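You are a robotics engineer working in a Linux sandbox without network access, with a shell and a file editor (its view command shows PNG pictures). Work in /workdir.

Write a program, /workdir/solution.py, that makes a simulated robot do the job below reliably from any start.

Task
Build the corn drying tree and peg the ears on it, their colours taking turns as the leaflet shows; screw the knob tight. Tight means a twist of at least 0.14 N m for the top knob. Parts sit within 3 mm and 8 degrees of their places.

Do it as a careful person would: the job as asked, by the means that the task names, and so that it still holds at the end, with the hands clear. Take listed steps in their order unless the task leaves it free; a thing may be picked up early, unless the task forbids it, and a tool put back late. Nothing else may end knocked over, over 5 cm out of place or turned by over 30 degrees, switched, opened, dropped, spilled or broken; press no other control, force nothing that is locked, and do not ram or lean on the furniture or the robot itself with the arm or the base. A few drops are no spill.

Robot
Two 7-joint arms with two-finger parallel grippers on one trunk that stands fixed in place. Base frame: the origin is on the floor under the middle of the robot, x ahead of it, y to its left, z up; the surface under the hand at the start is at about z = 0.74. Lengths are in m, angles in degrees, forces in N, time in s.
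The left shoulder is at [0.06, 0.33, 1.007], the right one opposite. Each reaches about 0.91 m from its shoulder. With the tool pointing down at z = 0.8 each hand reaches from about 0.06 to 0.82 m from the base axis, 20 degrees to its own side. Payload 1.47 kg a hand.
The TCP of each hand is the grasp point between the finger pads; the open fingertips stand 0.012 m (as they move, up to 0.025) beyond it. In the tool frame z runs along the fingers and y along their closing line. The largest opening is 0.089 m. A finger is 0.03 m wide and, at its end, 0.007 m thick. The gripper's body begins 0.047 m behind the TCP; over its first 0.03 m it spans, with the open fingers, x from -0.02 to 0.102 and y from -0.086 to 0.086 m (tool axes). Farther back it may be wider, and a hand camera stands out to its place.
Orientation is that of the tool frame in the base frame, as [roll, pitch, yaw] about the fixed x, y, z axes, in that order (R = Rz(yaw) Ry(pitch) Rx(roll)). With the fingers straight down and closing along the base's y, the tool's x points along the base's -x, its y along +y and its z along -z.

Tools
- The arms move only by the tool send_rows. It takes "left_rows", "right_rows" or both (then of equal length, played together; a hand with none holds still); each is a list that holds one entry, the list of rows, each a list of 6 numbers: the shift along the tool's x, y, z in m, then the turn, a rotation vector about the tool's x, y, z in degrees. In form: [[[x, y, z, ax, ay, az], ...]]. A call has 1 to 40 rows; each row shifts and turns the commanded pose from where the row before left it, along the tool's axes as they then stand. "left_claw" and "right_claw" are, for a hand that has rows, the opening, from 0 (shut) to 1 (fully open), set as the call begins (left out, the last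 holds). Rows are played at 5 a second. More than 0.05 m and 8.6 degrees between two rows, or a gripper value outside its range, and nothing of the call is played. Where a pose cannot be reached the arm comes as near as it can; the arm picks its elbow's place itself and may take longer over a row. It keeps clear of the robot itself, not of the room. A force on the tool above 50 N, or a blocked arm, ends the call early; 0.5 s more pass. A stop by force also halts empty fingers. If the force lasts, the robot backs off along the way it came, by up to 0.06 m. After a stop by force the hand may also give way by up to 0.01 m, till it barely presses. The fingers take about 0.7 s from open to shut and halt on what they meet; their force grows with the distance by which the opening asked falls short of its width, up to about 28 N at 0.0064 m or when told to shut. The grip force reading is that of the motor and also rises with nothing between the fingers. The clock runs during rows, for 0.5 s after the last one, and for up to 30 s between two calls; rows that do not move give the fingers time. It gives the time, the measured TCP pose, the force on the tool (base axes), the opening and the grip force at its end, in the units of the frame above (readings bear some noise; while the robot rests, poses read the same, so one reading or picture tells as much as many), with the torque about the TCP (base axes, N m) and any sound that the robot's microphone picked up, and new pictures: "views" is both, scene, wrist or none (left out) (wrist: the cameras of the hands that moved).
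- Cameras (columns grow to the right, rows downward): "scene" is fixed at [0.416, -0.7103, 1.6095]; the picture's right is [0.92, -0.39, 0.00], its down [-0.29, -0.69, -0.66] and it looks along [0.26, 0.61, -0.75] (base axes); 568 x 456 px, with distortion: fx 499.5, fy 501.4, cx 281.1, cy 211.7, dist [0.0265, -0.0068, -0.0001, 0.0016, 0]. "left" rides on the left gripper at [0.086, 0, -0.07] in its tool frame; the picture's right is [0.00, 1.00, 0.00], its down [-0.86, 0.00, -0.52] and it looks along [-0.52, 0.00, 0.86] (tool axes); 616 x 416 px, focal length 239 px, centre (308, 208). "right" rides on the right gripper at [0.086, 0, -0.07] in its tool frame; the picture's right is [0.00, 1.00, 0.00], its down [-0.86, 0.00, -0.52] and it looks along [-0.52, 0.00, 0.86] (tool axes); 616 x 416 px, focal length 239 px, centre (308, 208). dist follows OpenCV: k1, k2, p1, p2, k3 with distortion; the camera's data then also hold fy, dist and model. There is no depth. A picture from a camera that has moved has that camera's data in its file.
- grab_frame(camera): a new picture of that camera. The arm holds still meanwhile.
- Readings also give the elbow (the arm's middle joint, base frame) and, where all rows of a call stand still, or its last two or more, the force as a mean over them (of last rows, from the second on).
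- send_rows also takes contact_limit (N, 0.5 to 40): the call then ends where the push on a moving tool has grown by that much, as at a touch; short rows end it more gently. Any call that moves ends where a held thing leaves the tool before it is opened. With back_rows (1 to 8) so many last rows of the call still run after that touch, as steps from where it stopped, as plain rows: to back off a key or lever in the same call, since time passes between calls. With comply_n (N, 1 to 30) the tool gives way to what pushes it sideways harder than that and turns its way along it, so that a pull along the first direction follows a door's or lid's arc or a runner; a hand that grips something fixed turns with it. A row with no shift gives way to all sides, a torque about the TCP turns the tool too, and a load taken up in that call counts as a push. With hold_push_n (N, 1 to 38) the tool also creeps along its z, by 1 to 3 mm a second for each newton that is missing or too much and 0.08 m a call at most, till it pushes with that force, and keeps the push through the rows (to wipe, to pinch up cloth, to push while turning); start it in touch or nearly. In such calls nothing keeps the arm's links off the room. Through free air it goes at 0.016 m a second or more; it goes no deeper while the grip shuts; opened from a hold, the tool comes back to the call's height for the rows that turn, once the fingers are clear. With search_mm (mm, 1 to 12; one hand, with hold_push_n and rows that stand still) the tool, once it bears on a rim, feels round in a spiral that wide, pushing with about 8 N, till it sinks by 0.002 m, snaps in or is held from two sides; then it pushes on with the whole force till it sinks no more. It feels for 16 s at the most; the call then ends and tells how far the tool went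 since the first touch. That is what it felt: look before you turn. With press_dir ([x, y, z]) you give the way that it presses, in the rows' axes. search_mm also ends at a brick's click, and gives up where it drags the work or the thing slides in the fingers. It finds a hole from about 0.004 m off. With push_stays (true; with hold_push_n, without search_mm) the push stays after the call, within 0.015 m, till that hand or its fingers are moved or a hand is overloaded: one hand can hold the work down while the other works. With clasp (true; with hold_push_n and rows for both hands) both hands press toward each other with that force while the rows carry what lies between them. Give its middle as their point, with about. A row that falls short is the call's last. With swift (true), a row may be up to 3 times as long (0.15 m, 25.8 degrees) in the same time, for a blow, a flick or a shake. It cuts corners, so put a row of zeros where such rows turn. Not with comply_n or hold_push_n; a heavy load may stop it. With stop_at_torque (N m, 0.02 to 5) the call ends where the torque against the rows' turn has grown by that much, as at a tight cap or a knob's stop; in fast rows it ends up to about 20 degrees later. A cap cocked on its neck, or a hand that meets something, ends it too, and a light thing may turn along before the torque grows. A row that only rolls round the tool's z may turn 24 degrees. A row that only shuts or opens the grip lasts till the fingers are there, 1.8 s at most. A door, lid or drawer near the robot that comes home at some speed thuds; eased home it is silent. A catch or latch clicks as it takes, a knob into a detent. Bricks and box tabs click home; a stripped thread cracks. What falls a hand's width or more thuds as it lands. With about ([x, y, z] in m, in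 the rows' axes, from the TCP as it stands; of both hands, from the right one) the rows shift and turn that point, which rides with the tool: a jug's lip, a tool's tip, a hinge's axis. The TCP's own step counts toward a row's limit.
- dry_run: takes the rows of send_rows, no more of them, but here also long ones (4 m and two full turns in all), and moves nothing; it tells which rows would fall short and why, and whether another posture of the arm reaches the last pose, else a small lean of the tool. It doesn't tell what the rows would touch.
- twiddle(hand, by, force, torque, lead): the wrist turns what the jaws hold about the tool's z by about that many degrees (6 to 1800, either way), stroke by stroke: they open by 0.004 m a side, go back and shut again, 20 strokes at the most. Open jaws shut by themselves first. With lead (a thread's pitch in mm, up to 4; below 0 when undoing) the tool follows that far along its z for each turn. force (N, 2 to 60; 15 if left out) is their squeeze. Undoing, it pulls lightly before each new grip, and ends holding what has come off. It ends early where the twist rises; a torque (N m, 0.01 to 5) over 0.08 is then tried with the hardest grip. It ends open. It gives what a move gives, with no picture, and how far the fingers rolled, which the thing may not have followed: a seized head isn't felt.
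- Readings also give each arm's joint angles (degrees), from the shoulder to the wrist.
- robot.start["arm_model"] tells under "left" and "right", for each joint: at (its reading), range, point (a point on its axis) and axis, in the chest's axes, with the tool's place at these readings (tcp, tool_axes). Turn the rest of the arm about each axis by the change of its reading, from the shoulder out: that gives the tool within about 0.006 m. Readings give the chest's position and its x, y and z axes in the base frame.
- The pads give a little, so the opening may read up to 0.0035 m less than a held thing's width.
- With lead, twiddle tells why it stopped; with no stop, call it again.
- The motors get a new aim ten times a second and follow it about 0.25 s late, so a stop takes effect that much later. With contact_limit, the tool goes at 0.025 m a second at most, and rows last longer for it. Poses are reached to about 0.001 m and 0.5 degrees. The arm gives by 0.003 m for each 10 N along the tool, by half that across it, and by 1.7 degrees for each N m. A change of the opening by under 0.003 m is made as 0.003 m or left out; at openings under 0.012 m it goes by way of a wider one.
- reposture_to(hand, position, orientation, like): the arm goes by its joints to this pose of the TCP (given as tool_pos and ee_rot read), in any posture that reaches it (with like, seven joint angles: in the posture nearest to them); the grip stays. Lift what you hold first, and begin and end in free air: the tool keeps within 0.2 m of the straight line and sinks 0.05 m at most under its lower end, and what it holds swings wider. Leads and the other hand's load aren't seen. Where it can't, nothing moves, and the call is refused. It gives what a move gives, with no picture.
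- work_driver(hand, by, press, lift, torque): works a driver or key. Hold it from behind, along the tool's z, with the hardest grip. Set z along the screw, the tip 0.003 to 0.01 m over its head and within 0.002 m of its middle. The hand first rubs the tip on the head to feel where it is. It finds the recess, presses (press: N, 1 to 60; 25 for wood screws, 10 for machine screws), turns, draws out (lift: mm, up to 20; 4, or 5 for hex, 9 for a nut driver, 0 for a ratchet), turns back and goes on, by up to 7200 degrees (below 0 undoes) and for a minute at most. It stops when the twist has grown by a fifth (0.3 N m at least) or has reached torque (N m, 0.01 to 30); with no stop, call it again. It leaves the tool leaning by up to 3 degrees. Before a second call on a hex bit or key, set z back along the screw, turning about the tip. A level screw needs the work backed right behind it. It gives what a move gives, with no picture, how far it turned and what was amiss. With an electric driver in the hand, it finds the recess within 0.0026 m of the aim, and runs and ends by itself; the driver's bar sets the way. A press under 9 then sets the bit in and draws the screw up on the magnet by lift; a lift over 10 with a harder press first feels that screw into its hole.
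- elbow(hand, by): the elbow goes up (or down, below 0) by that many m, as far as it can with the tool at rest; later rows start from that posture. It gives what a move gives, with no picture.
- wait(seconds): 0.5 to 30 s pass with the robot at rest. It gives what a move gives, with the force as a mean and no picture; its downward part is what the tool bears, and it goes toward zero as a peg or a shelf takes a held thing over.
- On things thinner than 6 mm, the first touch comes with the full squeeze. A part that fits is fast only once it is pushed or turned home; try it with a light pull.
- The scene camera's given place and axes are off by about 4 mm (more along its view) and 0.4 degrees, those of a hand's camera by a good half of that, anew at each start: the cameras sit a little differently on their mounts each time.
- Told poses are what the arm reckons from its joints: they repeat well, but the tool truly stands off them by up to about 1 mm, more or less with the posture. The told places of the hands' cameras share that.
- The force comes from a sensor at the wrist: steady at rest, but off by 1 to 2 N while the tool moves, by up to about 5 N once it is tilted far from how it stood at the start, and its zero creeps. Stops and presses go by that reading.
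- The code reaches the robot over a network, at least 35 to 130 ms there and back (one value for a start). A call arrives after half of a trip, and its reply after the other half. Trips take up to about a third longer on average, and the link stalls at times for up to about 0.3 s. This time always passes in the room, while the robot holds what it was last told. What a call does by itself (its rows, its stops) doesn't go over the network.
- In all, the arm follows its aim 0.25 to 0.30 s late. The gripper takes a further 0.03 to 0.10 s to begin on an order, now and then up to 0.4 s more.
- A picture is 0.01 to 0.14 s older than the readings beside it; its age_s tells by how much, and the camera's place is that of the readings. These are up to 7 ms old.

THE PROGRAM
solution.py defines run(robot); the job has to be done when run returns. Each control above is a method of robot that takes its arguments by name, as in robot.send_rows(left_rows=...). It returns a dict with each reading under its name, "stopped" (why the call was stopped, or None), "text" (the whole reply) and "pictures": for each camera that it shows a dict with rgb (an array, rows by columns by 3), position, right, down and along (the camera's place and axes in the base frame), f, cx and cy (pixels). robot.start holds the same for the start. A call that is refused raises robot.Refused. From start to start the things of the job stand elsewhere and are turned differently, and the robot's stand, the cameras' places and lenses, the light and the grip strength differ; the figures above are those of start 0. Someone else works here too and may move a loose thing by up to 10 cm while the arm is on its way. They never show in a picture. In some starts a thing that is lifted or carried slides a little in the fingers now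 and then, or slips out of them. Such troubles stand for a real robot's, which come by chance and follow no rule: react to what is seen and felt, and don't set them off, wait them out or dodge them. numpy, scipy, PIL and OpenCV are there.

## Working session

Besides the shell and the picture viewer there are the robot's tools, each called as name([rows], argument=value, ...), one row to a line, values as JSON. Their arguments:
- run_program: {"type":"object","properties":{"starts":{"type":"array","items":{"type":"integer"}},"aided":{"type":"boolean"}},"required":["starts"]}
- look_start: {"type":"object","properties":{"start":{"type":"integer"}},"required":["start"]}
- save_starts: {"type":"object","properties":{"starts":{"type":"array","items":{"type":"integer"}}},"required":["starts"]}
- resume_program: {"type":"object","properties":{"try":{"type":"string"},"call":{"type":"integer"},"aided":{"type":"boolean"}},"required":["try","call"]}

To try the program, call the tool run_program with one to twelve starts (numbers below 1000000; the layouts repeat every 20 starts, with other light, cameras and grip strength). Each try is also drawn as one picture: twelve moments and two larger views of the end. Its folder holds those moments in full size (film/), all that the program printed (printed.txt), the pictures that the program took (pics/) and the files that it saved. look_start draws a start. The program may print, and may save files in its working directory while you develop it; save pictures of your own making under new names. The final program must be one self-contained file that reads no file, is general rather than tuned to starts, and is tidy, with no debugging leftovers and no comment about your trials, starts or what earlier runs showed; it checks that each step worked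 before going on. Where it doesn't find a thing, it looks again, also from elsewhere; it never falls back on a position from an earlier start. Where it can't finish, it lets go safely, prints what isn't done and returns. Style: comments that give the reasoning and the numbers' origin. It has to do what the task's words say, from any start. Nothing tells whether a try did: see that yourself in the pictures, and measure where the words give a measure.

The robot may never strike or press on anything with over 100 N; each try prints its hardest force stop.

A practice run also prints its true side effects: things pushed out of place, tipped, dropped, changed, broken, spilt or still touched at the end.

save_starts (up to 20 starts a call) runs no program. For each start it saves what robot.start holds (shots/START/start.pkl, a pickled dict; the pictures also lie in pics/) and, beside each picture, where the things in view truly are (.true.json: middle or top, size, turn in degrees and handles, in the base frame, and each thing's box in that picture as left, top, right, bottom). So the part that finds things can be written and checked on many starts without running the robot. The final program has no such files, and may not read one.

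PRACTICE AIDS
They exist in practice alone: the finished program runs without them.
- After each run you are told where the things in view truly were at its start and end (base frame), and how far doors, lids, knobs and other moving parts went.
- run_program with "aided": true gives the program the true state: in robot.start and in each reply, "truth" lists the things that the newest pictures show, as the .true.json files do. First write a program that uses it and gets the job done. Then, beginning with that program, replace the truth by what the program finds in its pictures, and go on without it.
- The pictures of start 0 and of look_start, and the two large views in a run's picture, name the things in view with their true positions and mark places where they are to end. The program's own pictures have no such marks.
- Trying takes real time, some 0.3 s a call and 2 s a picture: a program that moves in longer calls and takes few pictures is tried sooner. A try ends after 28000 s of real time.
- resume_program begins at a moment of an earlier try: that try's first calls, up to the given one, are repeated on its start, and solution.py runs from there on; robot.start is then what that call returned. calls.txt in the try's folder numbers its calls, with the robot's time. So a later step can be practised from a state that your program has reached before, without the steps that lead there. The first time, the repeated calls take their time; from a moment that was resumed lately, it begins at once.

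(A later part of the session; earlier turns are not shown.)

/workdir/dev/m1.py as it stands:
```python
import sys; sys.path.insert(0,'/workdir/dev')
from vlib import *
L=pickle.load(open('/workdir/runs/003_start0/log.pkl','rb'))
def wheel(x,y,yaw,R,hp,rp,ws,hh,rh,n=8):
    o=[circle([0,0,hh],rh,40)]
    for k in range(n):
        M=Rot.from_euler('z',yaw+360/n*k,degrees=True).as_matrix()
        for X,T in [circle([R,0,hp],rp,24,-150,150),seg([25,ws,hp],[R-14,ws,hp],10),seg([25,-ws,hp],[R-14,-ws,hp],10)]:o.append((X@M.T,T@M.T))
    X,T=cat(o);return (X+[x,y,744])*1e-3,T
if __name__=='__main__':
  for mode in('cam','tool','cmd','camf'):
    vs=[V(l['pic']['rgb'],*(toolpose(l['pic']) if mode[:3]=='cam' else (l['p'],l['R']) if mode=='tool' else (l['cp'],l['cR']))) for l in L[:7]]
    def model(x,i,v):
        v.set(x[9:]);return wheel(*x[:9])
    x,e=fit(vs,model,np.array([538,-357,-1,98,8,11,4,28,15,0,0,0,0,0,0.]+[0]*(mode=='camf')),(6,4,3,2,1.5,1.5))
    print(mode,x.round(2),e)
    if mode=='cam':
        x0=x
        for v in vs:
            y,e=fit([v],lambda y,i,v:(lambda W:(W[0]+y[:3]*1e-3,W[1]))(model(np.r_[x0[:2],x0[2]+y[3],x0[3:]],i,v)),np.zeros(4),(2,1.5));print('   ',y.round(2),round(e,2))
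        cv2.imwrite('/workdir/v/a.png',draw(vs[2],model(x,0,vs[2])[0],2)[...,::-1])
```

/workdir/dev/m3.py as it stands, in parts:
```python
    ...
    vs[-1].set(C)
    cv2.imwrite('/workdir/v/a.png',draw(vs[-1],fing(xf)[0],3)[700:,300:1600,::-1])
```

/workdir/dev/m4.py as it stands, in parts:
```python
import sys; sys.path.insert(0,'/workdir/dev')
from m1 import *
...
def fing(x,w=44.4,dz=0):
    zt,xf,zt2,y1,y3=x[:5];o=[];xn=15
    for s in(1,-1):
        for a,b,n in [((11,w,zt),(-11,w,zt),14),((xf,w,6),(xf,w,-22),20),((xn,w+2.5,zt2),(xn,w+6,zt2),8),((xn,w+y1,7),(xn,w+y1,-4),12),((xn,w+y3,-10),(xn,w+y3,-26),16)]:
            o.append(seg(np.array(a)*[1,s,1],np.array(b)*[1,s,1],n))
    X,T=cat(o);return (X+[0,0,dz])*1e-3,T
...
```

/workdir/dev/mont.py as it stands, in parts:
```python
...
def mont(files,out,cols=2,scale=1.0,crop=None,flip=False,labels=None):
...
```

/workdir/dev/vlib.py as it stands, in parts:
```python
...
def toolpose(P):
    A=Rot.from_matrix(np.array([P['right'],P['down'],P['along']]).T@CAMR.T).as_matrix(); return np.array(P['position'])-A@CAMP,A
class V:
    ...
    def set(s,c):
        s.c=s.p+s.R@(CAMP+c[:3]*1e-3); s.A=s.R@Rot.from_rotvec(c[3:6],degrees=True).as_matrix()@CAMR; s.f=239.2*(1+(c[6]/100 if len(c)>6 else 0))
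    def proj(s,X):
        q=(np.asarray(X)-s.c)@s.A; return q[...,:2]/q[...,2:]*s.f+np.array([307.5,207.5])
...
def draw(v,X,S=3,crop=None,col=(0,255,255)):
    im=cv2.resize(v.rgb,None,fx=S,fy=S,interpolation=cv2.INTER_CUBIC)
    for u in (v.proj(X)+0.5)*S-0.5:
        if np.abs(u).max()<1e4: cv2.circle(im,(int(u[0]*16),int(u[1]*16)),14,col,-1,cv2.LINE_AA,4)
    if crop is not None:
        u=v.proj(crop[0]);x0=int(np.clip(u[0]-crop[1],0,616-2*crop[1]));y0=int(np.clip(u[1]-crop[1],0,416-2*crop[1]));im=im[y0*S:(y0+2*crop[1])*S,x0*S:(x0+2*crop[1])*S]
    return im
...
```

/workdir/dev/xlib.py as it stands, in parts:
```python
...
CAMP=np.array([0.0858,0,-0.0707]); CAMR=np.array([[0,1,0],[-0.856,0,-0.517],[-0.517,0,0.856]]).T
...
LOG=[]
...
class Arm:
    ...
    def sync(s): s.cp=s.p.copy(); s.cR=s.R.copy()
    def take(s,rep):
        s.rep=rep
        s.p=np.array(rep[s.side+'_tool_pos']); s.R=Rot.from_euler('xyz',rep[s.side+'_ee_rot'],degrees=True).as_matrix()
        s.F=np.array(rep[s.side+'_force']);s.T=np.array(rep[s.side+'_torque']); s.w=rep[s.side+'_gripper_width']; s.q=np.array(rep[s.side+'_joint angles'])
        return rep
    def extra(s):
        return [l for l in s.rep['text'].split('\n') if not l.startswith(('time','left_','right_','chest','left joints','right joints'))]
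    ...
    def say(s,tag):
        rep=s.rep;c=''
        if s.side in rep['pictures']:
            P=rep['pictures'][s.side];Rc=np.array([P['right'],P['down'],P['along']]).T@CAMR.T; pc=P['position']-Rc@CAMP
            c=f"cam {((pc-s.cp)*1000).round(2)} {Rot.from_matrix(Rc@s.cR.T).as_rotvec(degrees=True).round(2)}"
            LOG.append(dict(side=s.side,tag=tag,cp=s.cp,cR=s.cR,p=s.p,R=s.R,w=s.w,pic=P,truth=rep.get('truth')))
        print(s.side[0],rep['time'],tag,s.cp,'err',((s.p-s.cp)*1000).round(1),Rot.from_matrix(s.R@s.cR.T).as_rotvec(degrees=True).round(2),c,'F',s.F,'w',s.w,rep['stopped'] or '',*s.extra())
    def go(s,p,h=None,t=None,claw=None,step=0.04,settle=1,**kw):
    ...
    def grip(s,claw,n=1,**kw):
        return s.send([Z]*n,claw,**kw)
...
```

```bash
cd /workdir && cat > dev/e3.py <<'E'
def main(robot):
    L=Arm(robot,'left');R=Arm(robot,'right')
    L.go([0.45,0.40,1.05],-170,0)
    rod=np.array([0.6154,-0.0984])
    R.go([*rod,0.97],20,0,claw=0.3,views='wrist')
    R.sync()
    for h,t in [(20,0),(20,15),(20,22),(20,28),(20,35),(150,-25),(150,-32)]:
        R.go([*rod,0.97],h,t);print(R.q)
        R.go([*rod,0.885])
        R.go([*rod,0.785],step=0.005,contact_limit=2.5,tag=f'probe {t}',views='wrist');R.sync();print('   top above tcp',0.914-R.p[2],R.T)
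        R.go([*rod,0.97])
    R.go([0.45,-0.3,1.05],90,0,claw=1)
    L.go([0.5,0.12,0.95],0,0,claw=0.5)
    R.go([0.5,-0.12,1.05],90,55,views='wrist',tag='hand');print(R.q);LOG[-1]['other']=(L.p,L.R)
    L.go([0.5,0.12,0.95],90,0)
    R.grip(1,views='wrist',tag='hand');LOG[-1]['other']=(L.p,L.R)
    L.go([0.5,0.12,0.95],-90,0)
    R.grip(1,views='wrist',tag='hand');LOG[-1]['other']=(L.p,L.R)
    for d in (0.0003,0.0003,0.0003,-0.0003,-0.0003,-0.0003,0.001,-0.001):
        L.go(L.cp+[d,0,0],settle=0,tag='fine')
    rep=R.take(robot.reposture_to(hand='right',position=[0.45,-0.35,1.05],orientation=[180,0,0],like=[0,-20,0,120,0,80,0]));print(rep['time'],R.q,R.p,R.extra())
E
cat dev/xlib.py dev/e3.py > solution.py
```

```text
(no output)
```

run_program(starts=[0])

```text
start 0: the program ran to its end; ended at 87 s after 46 calls; force stops 0; side effects: none; picture: runs/004_start0/film.png
truly, at the start (base frame, m): drying tree foot middle [0.616, -0.098, 0.827], turned -176.0 degrees; short spacer middle [0.448, -0.064, 0.754], turned -91.0 degrees; large peg wheel middle [0.538, -0.357, 0.758], turned -91.0 degrees; yellow corn ear middle [0.78, 0.364, 0.772], turned 71.0 degrees; red corn ear middle [0.514, 0.212, 0.776], turned -110.0 degrees; yellow corn ear middle [0.781, 0.256, 0.772], turned 32.0 degrees; red corn ear middle [0.444, 0.369, 0.772], turned -14.0 degrees; yellow corn ear middle [0.462, 0.127, 0.776], turned 112.0 degrees; red corn ear middle [0.595, 0.22, 0.776], turned -90.0 degrees; yellow corn ear middle [0.627, 0.386, 0.772], turned 38.0 degrees; red corn ear middle [0.595, 0.154, 0.776], turned -90.0 degrees; long spacer middle [0.445, -0.177, 0.774], turned -91.0 degrees; small peg wheel middle [0.72, -0.36, 0.758], turned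 -91.0 degrees; purple corn ear middle [0.784, 0.196, 0.772], turned -3.0 degrees; cream corn ear middle [0.634, 0.295, 0.776], turned 119.0 degrees; purple corn ear middle [0.513, 0.278, 0.776], turned -67.0 degrees
truly, at the end (base frame, m): drying tree foot middle [0.616, -0.098, 0.827], turned -176.0 degrees; short spacer middle [0.448, -0.064, 0.754], turned -91.0 degrees; large peg wheel middle [0.538, -0.357, 0.758], turned -91.0 degrees; yellow corn ear middle [0.78, 0.364, 0.772], turned 71.0 degrees; red corn ear middle [0.514, 0.212, 0.776], turned -110.0 degrees; yellow corn ear middle [0.781, 0.256, 0.772], turned 32.0 degrees; red corn ear middle [0.444, 0.369, 0.772], turned -14.0 degrees; yellow corn ear middle [0.462, 0.127, 0.776], turned 112.0 degrees; red corn ear middle [0.595, 0.22, 0.776], turned -90.0 degrees; yellow corn ear middle [0.627, 0.386, 0.772], turned 38.0 degrees; red corn ear middle [0.595, 0.154, 0.776], turned -90.0 degrees; long spacer middle [0.445, -0.177, 0.774], turned -91.0 degrees; small peg wheel middle [0.72, -0.36, 0.758], turned -91.0 degrees; purple corn ear middle [0.784, 0.196, 0.772], turned -3.0 degrees; cream corn ear middle [0.634, 0.295, 0.776], turned 119.0 degrees; purple corn ear middle [0.513, 0.278, 0.776], turned -67.0 degrees
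.7  -20.   105.3  -30.9   47.5 -101.1]
r 52.1  [ 0.6154 -0.0984  0.885 ] err [-0.2 -0.5 -0.1] [-0.2  -0.   -0.11]  F [ 0.1  0.2 -0.5] w 0.0267 
r 55.8 probe -32 [ 0.6154 -0.0984  0.785 ] err [ 0.4  0.  34.1] [-0.22 -0.22 -0.05] cam [-0.04 -0.75 34.13] [-0.25 -0.16 -0.04] F [-0.2  0.3  0.6] w 0.0267 stopped in row 16 (right hand): the force on the tool changed by as much as was asked; the commanded pose now lies on the row's line, as far along as the tool got stopped in row 16 (right hand): the force on the tool changed by as much as was asked; the commanded pose now lies on the row's line, as far along as the tool got
   top above tcp 0.09489999999999998 [-0.06 -0.04  0.01]
r 57.5  [ 0.6154 -0.0984  0.97  ] err [ 0.8 -0.8  0.3] [-0.02  0.47  0.04]  F [ 0.3 -0.1 -0.8] w 0.0267 
r 60.1  [ 0.45 -0.3   1.05] err [ 0.9 -1.4  0.2] [0.3 0.3 0. ]  F [ 0.   0.1 -0.1] w 0.0883 
l 65.3  [0.5  0.12 0.95] err [ 0.5 -0.1  0.7] [0.3 0.1 0.2]  F [ 0.  -0.1  0.2] w 0.0448 
r 67.5 hand [ 0.5  -0.12  1.05] err [ 0.8 -1.   0.7] [-0.1   0.17 -0.05] cam [ 0.29 -1.28  0.75] [-0.1   0.17 -0.12] F [-1.2  0.7  1.7] w 0.0883 
[  49.4   -6.1  -43.9  121.9   55.8   68.6 -109.1]
l 70.8  [0.5  0.12 0.95] err [0.6 0.  1.3] [ 0.1 -0.1  0.3]  F [ 0.1 -0.1  0.1] w 0.0448 
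r 71.6 hand [ 0.5  -0.12  1.05] err [ 0.6 -1.3  0.7] [-0.1   0.17 -0.15] cam [ 0.11 -1.55  0.75] [-0.08  0.16 -0.14] F [-1.1  0.5  1.5] w 0.0883 
l 77.0  [0.5  0.12 0.95] err [0.7 0.4 1.1] [-0.2 -0.1  0.1]  F [-0.1  0.2  0.2] w 0.0448 
r 77.9 hand [ 0.5  -0.12  1.05] err [ 0.6 -1.2  0.7] [-0.1   0.17 -0.05] cam [ 0.1  -1.55  0.75] [-0.08  0.17 -0.14] F [-1.   0.6  1.5] w 0.0883 
l 78.7 fine [0.5003 0.12   0.95  ] err [0.4 0.3 1.1] [-0.2 -0.1  0.2]  F [0.  0.1 0.2] w 0.0448 
l 79.5 fine [0.5006 0.12   0.95  ] err [0.1 0.3 1.1] [-0.2 -0.1  0.2]  F [-0.1  0.   0.2] w 0.0448 
l 80.3 fine [0.5009 0.12   0.95  ] err [0.9 0.1 1.2] [-0.2 -0.1  0.2]  F [-0.2  0.   0.2] w 0.0448 
l 81.2 fine [0.5006 0.12   0.95  ] err [1.1 0.1 1.1] [-0.2 -0.1  0.2]  F [-0.1 -0.1  0.1] w 0.0448 
l 82.0 fine [0.5003 0.12   0.95  ] err [0.4 0.4 0.9] [-0.2 -0.1  0.2]  F [-0.2 -0.2  0.2] w 0.0448 
l 82.8 fine [0.5  0.12 0.95] err [0.8 0.4 1. ] [-0.2 -0.1  0.2]  F [-0.2 -0.2  0.1] w 0.0448 
l 83.7 fine [0.501 0.12  0.95 ] err [0.8 0.1 1.2] [-0.2 -0.1  0.2]  F [-0.2 -0.1  0.2] w 0.0448 
l 84.5 fine [0.5  0.12 0.95] err [0.5 0.4 0.9] [-0.2 -0.1  0.2]  F [-0.2  0.1  0.2] w 0.0448 
87.4 [  0.4 -17.2  -2.9 120.9  -0.9  76.4  -2.3] [ 0.4499 -0.3502  1.05  ] []
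```

```bash
cd /workdir; grep -E "probe|top above" runs/004_start0/printed.txt | cut -c1-190; python3 - <<'E'
import sys,pickle; sys.path.insert(0,'/workdir/dev')
from vlib import *
from mont import mont
L=pickle.load(open('/workdir/runs/004_start0/log.pkl','rb'))
C=np.array([-0.23,1.61,3.87,-0.04,-0.13,0.05])
ims=[]
for l in L[-3:]:
    v=V(l['pic']['rgb'],*toolpose(l['pic']));v.set(C);p,R=l['other']
    # rectify onto the plane y=const through the other hand's TCP: 2 px/mm
    xs,zs=np.meshgrid(np.arange(-130,130,.5),np.arange(230,-40,-.5))
    uv=v.proj(p+np.stack([xs,0*xs,zs],-1)*1e-3).astype(np.float32)
    im=cv2.remap(v.rgb,uv[...,0],uv[...,1],cv2.INTER_CUBIC);im=(255*(im/255)**0.6).astype(np.uint8)
    for x in range(-120,130,20):cv2.line(im,((x+130)*2,0),((x+130)*2,600),(0,150,255));cv2.putText(im,str(x),((x+130)*2,535),0,0.35,(255,0,0))
    for z in range(-20,230,20):cv2.line(im,(0,(230-z)*2),(600,(230-z)*2),(0,150,255));cv2.putText(im,str(z),(0,(230-z)*2),0,0.35,(255,0,0))
    ims.append(im)
mont(ims,'/workdir/v/a.png',3)
E
```

```text
r 11.2 probe 0 [ 0.6154 -0.0984  0.785 ] err [ 0.2 -0.2 82.3] [-0.12 -0.26  0.1 ] cam [-0.53 -0.81 82.27] [-0.13 -0.21  0.07] F [-0.1  0.1  0.8] w 0.0267 stopped in row 5 (right hand): the f
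   top above tcp 0.046700000000000075 [-0.02  0.02  0.01]
r 17.0 probe 15 [ 0.6154 -0.0984  0.785 ] err [ 0.4 -0.2 81. ] [-0.   0.   0.1] cam [-0.2  -0.96 81.03] [0.01 0.03 0.09] F [-0.1 -0.1  0.8] w 0.0267 stopped in row 6 (right hand): the force 
   top above tcp 0.04800000000000004 [0.01 0.02 0.  ]
r 22.6 probe 22 [ 0.6154 -0.0984  0.785 ] err [-0.2  0.  79.4] [ 0.21 -0.03 -0.12] cam [-0.62 -0.67 79.47] [ 0.16  0.01 -0.12] F [-0.2 -0.2  0. ] w 0.0267 stopped in row 6 (right hand): the 
   top above tcp 0.04960000000000009 [ 0.03 -0.01  0.01]
r 28.5 probe 28 [ 0.6154 -0.0984  0.785 ] err [-0.3 -0.1 76.9] [-0.05 -0.12 -0.15] cam [-0.99 -0.65 76.76] [-0.09 -0.07 -0.1 ] F [-0.7 -0.3  0.5] w 0.0267 stopped in row 7 (right hand): the 
   top above tcp 0.052100000000000035 [ 0.03 -0.02  0.01]
r 36.9 probe 35 [ 0.6154 -0.0984  0.785 ] err [-0.3  0.3 12.3] [0.02 0.43 0.31] cam [-1.03 -0.55 12.2 ] [-0.02  0.45  0.28] F [-1.   0.2  0.6] w 0.0267 stopped in row 20 (right hand): the fo
   top above tcp 0.11670000000000003 [-0.03 -0.12 -0.04]
r 48.0 probe -25 [ 0.6154 -0.0984  0.785 ] err [ 0.   0.2 39.6] [ 0.01 -0.35 -0.22] cam [-0.85 -0.75 39.57] [-0.03 -0.34 -0.26] F [0.  0.1 0.1] w 0.0267 stopped in row 14 (right hand): the f
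   top above tcp 0.08940000000000003 [-0.01 -0.02  0.02]
r 55.8 probe -32 [ 0.6154 -0.0984  0.785 ] err [ 0.4  0.  34.1] [-0.22 -0.22 -0.05] cam [-0.04 -0.75 34.13] [-0.25 -0.16 -0.04] F [-0.2  0.3  0.6] w 0.0267 stopped in row 16 (right hand): th
   top above tcp 0.09489999999999998 [-0.06 -0.04  0.01]
```

View /workdir/v/a.png

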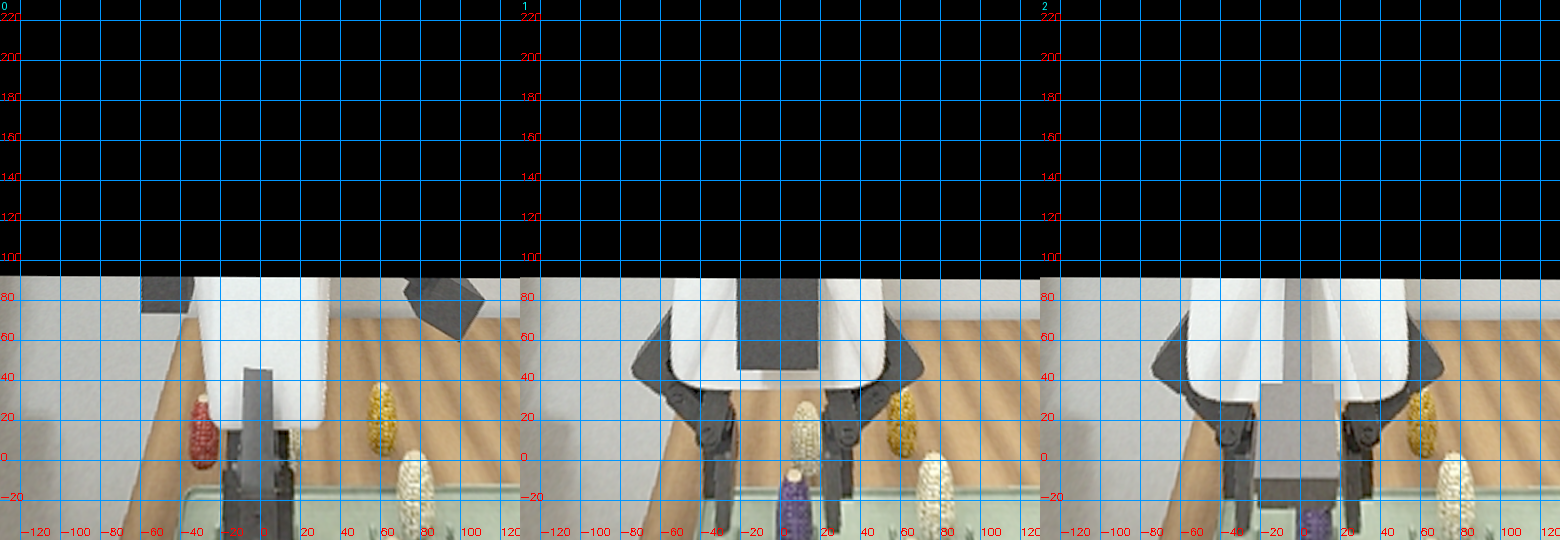

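```bash
cd /workdir && cat > dev/m5.py <<'E'
import sys; sys.path.insert(0,'/workdir/dev')
from m4 import *
xf=np.load('/workdir/dev/xf.npy')
vs=[V(l['pic']['rgb'],*toolpose(l['pic'])) for l in L[23:31]]
E=np.array([(514,212,744),(595,220,744),(595,154,744),(513,278,744),(444,369,740),(784,196,740),(462,127,744),(627,386,740)],float)
ZS=np.array([0,3,8,14,22,32,42,50,57,61,64.])
a=np.linspace(0,2*np.pi,72,endpoint=False)
def pts(r):
    z=np.unique(np.r_[ZS,np.arange(0,64,1.5)]);rr=np.interp(z,ZS,r);return np.stack([rr[:,None]*np.cos(a),rr[:,None]*np.sin(a),z[:,None]+0*a],-1).reshape(-1,3)
x=np.r_[-3,2,-0.5,0,0,0,11,13,14.7,15.4,15.4,15,13.8,12.3,10,8,6.5,E[:,:2].ravel()]
for re in (4,3,2,1.5,1.5):
    H={}
    for i,v in enumerate(vs):
        v.set(x[:6])
        for k,e in enumerate(E):
            X=(pts(x[6:17])+[*x[17+2*k:19+2*k],e[2]])*1e-3
            if ((X-v.c)@v.A[:,2]).min()>0.03:H[i,k]=cv2.convexHull(v.proj(X).astype(np.float32),returnPoints=False)[::2,0]
    def model(x,i,v):
        v.set(x[:6]);X,T=fing(xf);o=[(v.p+X@v.R.T,T@v.R.T)];P=pts(x[6:17])
        for k,e in enumerate(E):
            if (i,k) in H:
                X=(P[H[i,k]]+[*x[17+2*k:19+2*k],e[2]])*1e-3;o.append((X,(np.roll(X,1,0)-np.roll(X,-1,0))*100))
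        return cat(o)
    x,e=fit(vs,model,x,(re,),prior=lambda x:np.diff(np.diff(x[6:17])/np.diff(ZS))*3)
print(x[:6].round(2),x[6:17].round(2),x[17:].round(1),e)
mont([draw(vs[i],model(x,i,vs[i])[0],5,(np.array(c)*1e-3,50)) for i,c in[(0,(444,369,772)),(1,(784,196,772)),(4,(595,190,776))]],'/workdir/v/a.png',3)
E
python3 dev/m5.py
```

```text
[-2.92  2.3  -0.25  0.01 -0.26  0.04] [11.8  13.31 14.76 14.98 15.18 14.89 13.75 12.31  9.77  6.92  4.83] [513.9 212.3 595.  220.3 595.  154.3 512.6 278.  443.9 369.6 784.2 196.3 462.  127.2 627.2 386.3] 0.2123671537462351
```

View /workdir/v/a.png

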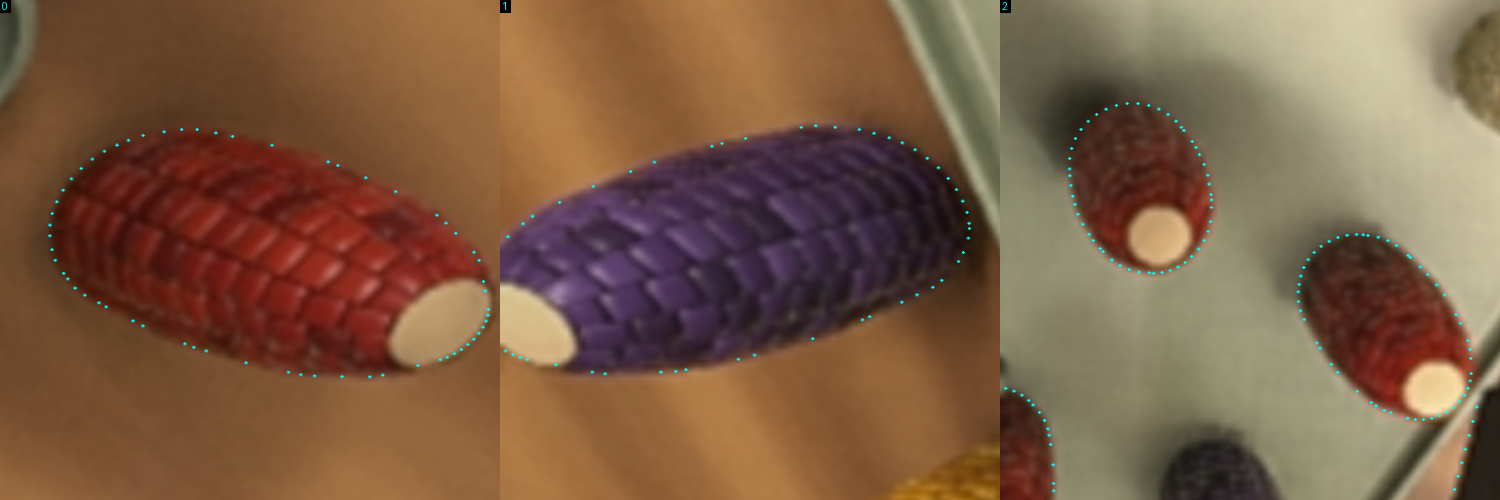

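```bash
cd /workdir && cat > dev/e4.py <<'E'
def fine(A,p,**kw):
    A.go(p,views='wrist',**kw)
    P=A.rep['pictures'][A.side];Rc=np.array([P['right'],P['down'],P['along']]).T@CAMR.T; pc=P['position']-Rc@CAMP
    A.b=pc-A.p;A.cp=pc;A.cR=A.R.copy();A.go(p,settle=0)
def tr(A,*names):
    for t in A.rep.get('truth') or []:
        if any(n in t['name'] for n in names) and ('ear' not in t['name'] or t['centre'][1]<0.05):print('      ',t['name'],t['centre'],t['yaw'],t['tilt'],t['foot_top_z'])
def touch(A,z,lim=3,**kw):
    A.go([*A.cp[:2],z],step=0.005,contact_limit=lim,**kw)
    if A.rep['stopped']:A.cp[2]=A.p[2]+A.b[2]
    print('   z',A.p+A.b,A.T)
def main(robot):
    L=Arm(robot,'left');R=Arm(robot,'right')
    L.go([0.45,0.40,1.05],-170,0)
    rod=np.array([0.6154,-0.0984])
    def put(xy,ztip,h,t,h2,zend,claw,name):
        dz=0.0246*np.cos(np.radians(t))+0.015*np.sin(np.radians(t));z=0.744+ztip+dz
        R.go([*R.cp[:2],0.99]);R.go([*xy,0.99],h,t,claw=claw);print(R.q)
        fine(R,[*xy,z+0.04]);R.go([*xy,z],step=0.01);R.grip(0,2,views='wrist')
        R.go([*xy,0.99],settle=3,tag='weigh');R.go([*rod,0.99],h2);print(R.q)
        fine(R,[*rod,0.914+ztip+dz+0.008]);touch(R,zend,views='wrist')
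        if name=='knob':return
        R.grip(claw,2);R.go([*rod,0.99],step=0.02,views='wrist');tr(R,name,'foot')
    put([0.4473,-0.0643],0.002,-20,38,20,0.81,0.45,'short')
    put([0.5379,-0.357],0.010,45,38,45,0.803,0.5,'large')
    R.go([0.5,-0.35,1.0],45,0)
    def ear(xy,z0,peg,zp,h,h2,push):
        L.go([*L.cp[:2],0.99]);L.go([*xy,0.99],h,0,claw=0.5);fine(L,[*xy,z0+0.09]);L.go([*xy,z0+0.038],step=0.015);L.grip(0,2,views='wrist')
        L.go([*xy,0.99],settle=3,tag='weigh');L.go([*peg,0.99],h2);print(L.q);fine(L,[*peg,zp+0.038+0.03]);touch(L,zp+0.038-0.002,views='wrist');tr(L,'ear','wheel')
        if push:touch(L,zp+0.038-0.004,push,views='wrist');tr(L,'ear','wheel','foot')
        L.grip(0.48,2);L.go([*peg,0.95],step=0.02,views='wrist');tr(L,'ear','wheel','foot')
    pg=lambda a,r=0.098:rod+r*np.array([np.cos(np.radians(a-0.9)),np.sin(np.radians(a-0.9))])
    ear([0.462,0.1272],0.744,pg(135),0.776,-120,-90,0)
    ear([0.595,0.1543],0.744,pg(90)+[0,0.0015],0.776,-90,0,6)
    L.go([*L.cp[:2],0.99]);L.go([0.5,0.35,1.0])
    put([0.4445,-0.1767],0.046,0,0,20,0.866,0.45,'long')
    put([0.7198,-0.36],0.010,0,0,30,0.885,0.5,'small')
    put([0.4457,-0.1203],0.002,0,0,30,0.903,0.42,'washer')
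    put([0.449,-0.0074],0.008,0,0,30,0.915,0.48,'knob')
    for k in range(3):
        R.take(robot.twiddle(hand='right',by=720,lead=1.25,torque=0.2));R.sync();R.say('twiddle');print(R.q,R.T)
        R.grip(0.48,1,views='wrist');tr(R,'wheel','foot')
    R.go([*rod,0.99],step=0.02,views='both');tr(R,'wheel','foot','ear')
E
cat dev/xlib.py dev/e4.py > solution.py
```

```text
(no output)
```

run_program(starts=[0], aided=true)

```text
start 0: the program crashed; ended at 347 s after 114 calls; force stops 0; side effects: none; picture: runs/005_start0/film.png
truly, at the start (base frame, m): drying tree foot middle [0.616, -0.098, 0.827], turned -176.0 degrees; short spacer middle [0.448, -0.064, 0.754], turned -91.0 degrees; large peg wheel middle [0.538, -0.357, 0.758], turned -91.0 degrees; yellow corn ear middle [0.78, 0.364, 0.772], turned 71.0 degrees; red corn ear middle [0.514, 0.212, 0.776], turned -110.0 degrees; yellow corn ear middle [0.781, 0.256, 0.772], turned 32.0 degrees; red corn ear middle [0.444, 0.369, 0.772], turned -14.0 degrees; yellow corn ear middle [0.462, 0.127, 0.776], turned 112.0 degrees; red corn ear middle [0.595, 0.22, 0.776], turned -90.0 degrees; yellow corn ear middle [0.627, 0.386, 0.772], turned 38.0 degrees; red corn ear middle [0.595, 0.154, 0.776], turned -90.0 degrees; long spacer middle [0.445, -0.177, 0.774], turned -91.0 degrees; small peg wheel middle [0.72, -0.36, 0.758], turned -91.0 degrees; purple corn ear middle [0.784, 0.196, 0.772], turned -3.0 degrees; cream corn ear middle [0.634, 0.295, 0.776], turned 119.0 degrees; purple corn ear middle [0.513, 0.278, 0.776], turned -67.0 degrees
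truly, at the end (base frame, m): drying tree foot middle [0.616, -0.098, 0.827], turned -176.0 degrees; short spacer middle [0.616, -0.099, 0.767], turned -55.0 degrees; large peg wheel middle [0.616, -0.098, 0.791], turned -90.0 degrees; red corn ear middle [0.514, 0.212, 0.776], turned -110.0 degrees; red corn ear middle [0.444, 0.369, 0.772], turned -14.0 degrees; yellow corn ear middle [0.547, -0.028, 0.815], turned 143.0 degrees; red corn ear middle [0.595, 0.22, 0.776], turned -90.0 degrees; yellow corn ear middle [0.627, 0.386, 0.772], turned 38.0 degrees; red corn ear middle [0.617, 0.0, 0.815], turned -1.0 degrees; long spacer middle [0.616, -0.098, 0.833], turned -75.0 degrees; small peg wheel middle [0.616, -0.098, 0.877], turned -64.0 degrees; purple corn ear middle [0.784, 0.196, 0.772], turned -3.0 degrees; cream corn ear middle [0.634, 0.295, 0.776], turned 119.0 degrees; purple corn ear middle [0.512, 0.278, 0.776], turned -67.0 degrees; cream corn ear middle [0.526, 0.361, 0.772], turned -134.0 degrees; purple corn ear middle [0.53, 0.154, 0.776], turned -90.0 degrees
0.02 0.01 0.01]
r 242.9  [ 0.6163 -0.0979  0.9384] err [0. 0. 0.] [0. 0. 0.] cam [-0.72 -0.48 -0.09] [-0.04  0.06  0.01] F [ 0.  -0.1  0. ] w 0.0421 
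       drying tree foot [0.616, -0.098, 0.827] -176.0 0 [0.74, 0.914]
       large peg wheel [0.616, -0.098, 0.791] -90.0 1 [0.774, 0.808]
       small peg wheel [0.616, -0.098, 0.877] -64.0 1 [0.862, 0.893]
r 295.2 twiddle [ 0.6166 -0.0977  0.9357] err [0. 0. 0.] [0. 0. 0.]  F [-0.1  0.   0.1] w 0.0448  fingers rolled: 720.0 strokes: 6
[11.6 27.9 14.2 85.4 -6.7 67.5 -3. ] [ 0.01 -0.02  0.  ]
r 296.0  [ 0.6166 -0.0977  0.9357] err [0. 0. 0.] [0. 0. 0.] cam [-0.86 -0.61  0.21] [-0.    0.04 -0.02] F [ 0.1 -0.1  0. ] w 0.0421 
       drying tree foot [0.616, -0.098, 0.827] -176.0 0 [0.74, 0.914]
       large peg wheel [0.616, -0.098, 0.791] -90.0 1 [0.774, 0.808]
       small peg wheel [0.616, -0.098, 0.877] -64.0 1 [0.862, 0.893]
r 345.3 twiddle [ 0.616  -0.0975  0.934 ] err [0. 0. 0.] [0. 0. 0.]  F [-0.1  0.2  0. ] w 0.0448 the twist at the wrist rose to the torque asked for fingers rolled: 659.0 strokes: 6 stopped: the twist at the wrist rose to the torque asked for
[ 27.1  27.   -5.7  86.4   3.   66.3 102.8] [-0.03  0.    0.01]
r 346.7  [ 0.616  -0.0975  0.934 ] err [0.  0.1 0. ] [0. 0. 0.] cam [-0.83 -0.65 -0.02] [-0.04 -0.01  0.03] F [0.  0.1 0.1] w 0.0421 
       drying tree foot [0.616, -0.098, 0.827] -176.0 0 [0.74, 0.914]
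       large peg wheel [0.616, -0.098, 0.791] -90.0 1 [0.774, 0.809]
       small peg wheel [0.616, -0.098, 0.877] -64.0 1 [0.862, 0.893]
Traceback (most recent call last):
  File "solution.py", line 54, in run
    try: main(robot)
         ~~~~^^^^^^^
  File "solution.py", line 98, in main
    R.go([*rod,0.99],step=0.02,views='both');tr(R,'wheel','foot','ear')
    ~~~~^^^^^^^^^^^^^^^^^^^^^^^^^^^^^^^^^^^^
  File "solution.py", line 47, in go
    return s.send(rows,claw,**kw)
           ~~~~~~^^^^^^^^^^^^^^^^
  File "solution.py", line 25, in send
    rep=s.take(s.r.send_rows(**a,**kw))
               ~~~~~~~~~~~~~^^^^^^^^^^
Refused: row 1 steps farther than a row can; nothing moved
```

```bash
cd /workdir; sed -E 's/the force on the tool changed.*/TOUCH/; s/err \[[^]]*\] \[[^]]*\]//; s/cam (\[[^]]*\]) \[[^]]*\]/cam\1/; s/ +/ /g' runs/005_start0/printed.txt | grep -E "weigh|TOUCH|^ |twiddle|sound|thud|click|stop" | grep -v "foot \[0.616, -0.098, 0.827\] -176.0 0" | cut -c1-200; python3 dev/mont.py runs/005_start0/pics '0?[1-9]_[lr]' '[0-9][1-9]0_[lr]' '1??_[lr]' -c 7 -s 0.75 -k 158,120,458,400 -o v/a.png
```

```text
r 17.6 weigh [ 0.4473 -0.0643 0.99 ] F [ 0.2 0.2 -0.5] w 0.0251 
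 z [ 0.6162 -0.0984 0.8105] [-0.02 0.03 -0.01]
 short spacer [0.617, -0.098, 0.767] -55.0 0 [0.757, 0.777]
r 43.7 weigh [ 0.5379 -0.357 0.99 ] F [-0.5 0.2 -0.1] w 0.0308 
r 56.0 [ 0.6154 -0.0984 0.803 ] cam[ 0.98 0.69 16.76] F [-0.6 0.2 0.1] w 0.0308 stopped in row 30 (right hand): TOUCH
 z [ 0.6165 -0.0974 0.8198] [-0.07 -0.03 -0.06]
 large peg wheel [0.617, -0.098, 0.791] -90.0 0 [0.777, 0.805]
l 73.5 weigh [0.462 0.1272 0.99 ] F [ 0. -0.1 -0.1] w 0.03 
l 80.0 [ 0.5472 -0.028 0.812 ] cam[ 0.62 -0.05 6.84] F [-0.2 0. 0.8] w 0.03 stopped in row 8 (left hand): TOUCH
 z [ 0.5475 -0.0279 0.8186] [ 0.01 -0.03 0. ]
 large peg wheel [0.616, -0.098, 0.792] -91.0 3 [0.769, 0.814]
 yellow corn ear [0.547, -0.027, 0.813] 142.0 0 [0.781, 0.845]
 small peg wheel [0.72, -0.36, 0.758] -91.0 0 [0.744, 0.772]
 large peg wheel [0.616, -0.098, 0.792] -91.0 3 [0.769, 0.814]
 yellow corn ear [0.547, -0.027, 0.812] 143.0 3 [0.779, 0.845]
 small peg wheel [0.72, -0.36, 0.758] -91.0 0 [0.744, 0.772]
l 94.7 weigh [0.595 0.1543 0.99 ] F [-0.3 -0.1 -0.2] w 0.0305 
 z [0.6171 0.0011 0.8122] [-0.02 -0.04 0. ]
 large peg wheel [0.616, -0.098, 0.792] -90.0 3 [0.769, 0.814]
 yellow corn ear [0.546, -0.027, 0.812] 144.0 3 [0.779, 0.845]
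 red corn ear [0.617, 0.001, 0.813] 0.0 0 [0.781, 0.846]
 small peg wheel [0.72, -0.36, 0.758] -91.0 0 [0.744, 0.772]
 z [0.6177 0.0007 0.8113] [-0.05 -0.07 0.01]
 large peg wheel [0.616, -0.098, 0.792] -90.0 3 [0.769, 0.814]
 yellow corn ear [0.547, -0.027, 0.812] 143.0 3 [0.779, 0.846]
 red corn ear [0.617, 0.001, 0.813] 0.0 0 [0.781, 0.845]
 small peg wheel [0.72, -0.36, 0.758] -91.0 0 [0.744, 0.772]
 large peg wheel [0.616, -0.098, 0.792] -90.0 3 [0.77, 0.813]
 yellow corn ear [0.547, -0.027, 0.813] 144.0 3 [0.78, 0.846]
 red corn ear [0.616, 0.002, 0.812] -1.0 3 [0.779, 0.845]
 small peg wheel [0.72, -0.36, 0.758] -91.0 0 [0.744, 0.772]
r 122.2 weigh [ 0.4445 -0.1767 0.99 ] F [ 0.1 -0.2 0. ] w 0.0259 
r 129.4 [ 0.6154 -0.0984 0.866 ] cam[-0.17 0.07 62.71] F [ 1.3 0.3 -0.2] w 0.0259 stopped in row 15 (right hand): TOUCH
 z [ 0.6155 -0.0984 0.9288] [0.02 0.01 0.01]
 long spacer [0.616, -0.097, 0.834] -75.0 0 [0.804, 0.864]
r 143.9 weigh [ 0.7198 -0.36 0.99 ] F [ 0.1 0. -1. ] w 0.0321 
r 151.6 [ 0.6154 -0.0984 0.885 ] cam[ 0.41 -0.04 13.29] F [-0.1 0.1 0.7] w 0.0321 stopped in row 14 (right hand): TOUCH
 z [ 0.6156 -0.0987 0.8982] [-0.04 -0.03 0.01]
 small peg wheel [0.616, -0.098, 0.878] -64.0 0 [0.863, 0.893]
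r 165.7 weigh [ 0.4457 -0.1203 0.99 ] F [-0.2 0. -0.1] w 0.024 
r 172.0 [ 0.6154 -0.0984 0.903 ] cam[ 0.44 0.27 13.15] F [ 0.2 -0.1 0.8] w 0.024 stopped in row 9 (right hand): TOUCH
 z [ 0.6158 -0.0978 0.916 ] [-0.01 0.03 0.02]
r 185.8 weigh [ 0.449 -0.0074 0.99 ] F [ 0.2 -0.1 -0.2] w 0.03 
r 191.2 [ 0.6154 -0.0984 0.915 ] cam[ 0.83 0.2 24.75] F [ 0. -0.2 0.5] w 0.03 stopped in row 5 (right hand): TOUCH
 z [ 0.6159 -0.0982 0.9398] [-0.01 -0.01 0.02]
r 242.1 twiddle [ 0.6163 -0.0979 0.9384] F [ 0. -0.1 -0.1] w 0.0448 fingers rolled: 720.0 strokes: 6
 large peg wheel [0.616, -0.098, 0.791] -90.0 1 [0.774, 0.808]
 small peg wheel [0.616, -0.098, 0.877] -64.0 1 [0.862, 0.893]
r 295.2 twiddle [ 0.6166 -0.0977 0.9357] F [-0.1 0. 0.1] w 0.0448 fingers rolled: 720.0 strokes: 6
 large peg wheel [0.616, -0.098, 0.791] -90.0 1 [0.774, 0.808]
 small peg wheel [0.616, -0.098, 0.877] -64.0 1 [0.862, 0.893]
r 345.3 twiddle [ 0.616 -0.0975 0.934 ] F [-0.1 0.2 0. ] w 0.0448 the twist at the wrist rose to the torque asked for fingers rolled: 659.0 strokes: 6 stopped: the twist at the wrist rose to the torqu
 large peg wheel [0.616, -0.098, 0.791] -90.0 1 [0.774, 0.809]
 small peg wheel [0.616, -0.098, 0.877] -64.0 1 [0.862, 0.893]
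 File "<frozen runpy>", line 203, in _run_module_as_main
 File "<frozen runpy>", line 88, in _run_code
 File "solution.py", line 54, in run
 try: main(robot)
 ~~~~^^^^^^^
 File "solution.py", line 98, in main
 R.go([*rod,0.99],step=0.02,views='both');tr(R,'wheel','foot','ear')
 ~~~~^^^^^^^^^^^^^^^^^^^^^^^^^^^^^^^^^^^^
 File "solution.py", line 47, in go
 return s.send(rows,claw,**kw)
 ~~~~~~^^^^^^^^^^^^^^^^
 File "solution.py", line 25, in send
 rep=s.take(s.r.send_rows(**a,**kw))
 ~~~~~~~~~~~~~^^^^^^^^^^
 return self._answer()
 ~~~~~~~~~~~~^^
```

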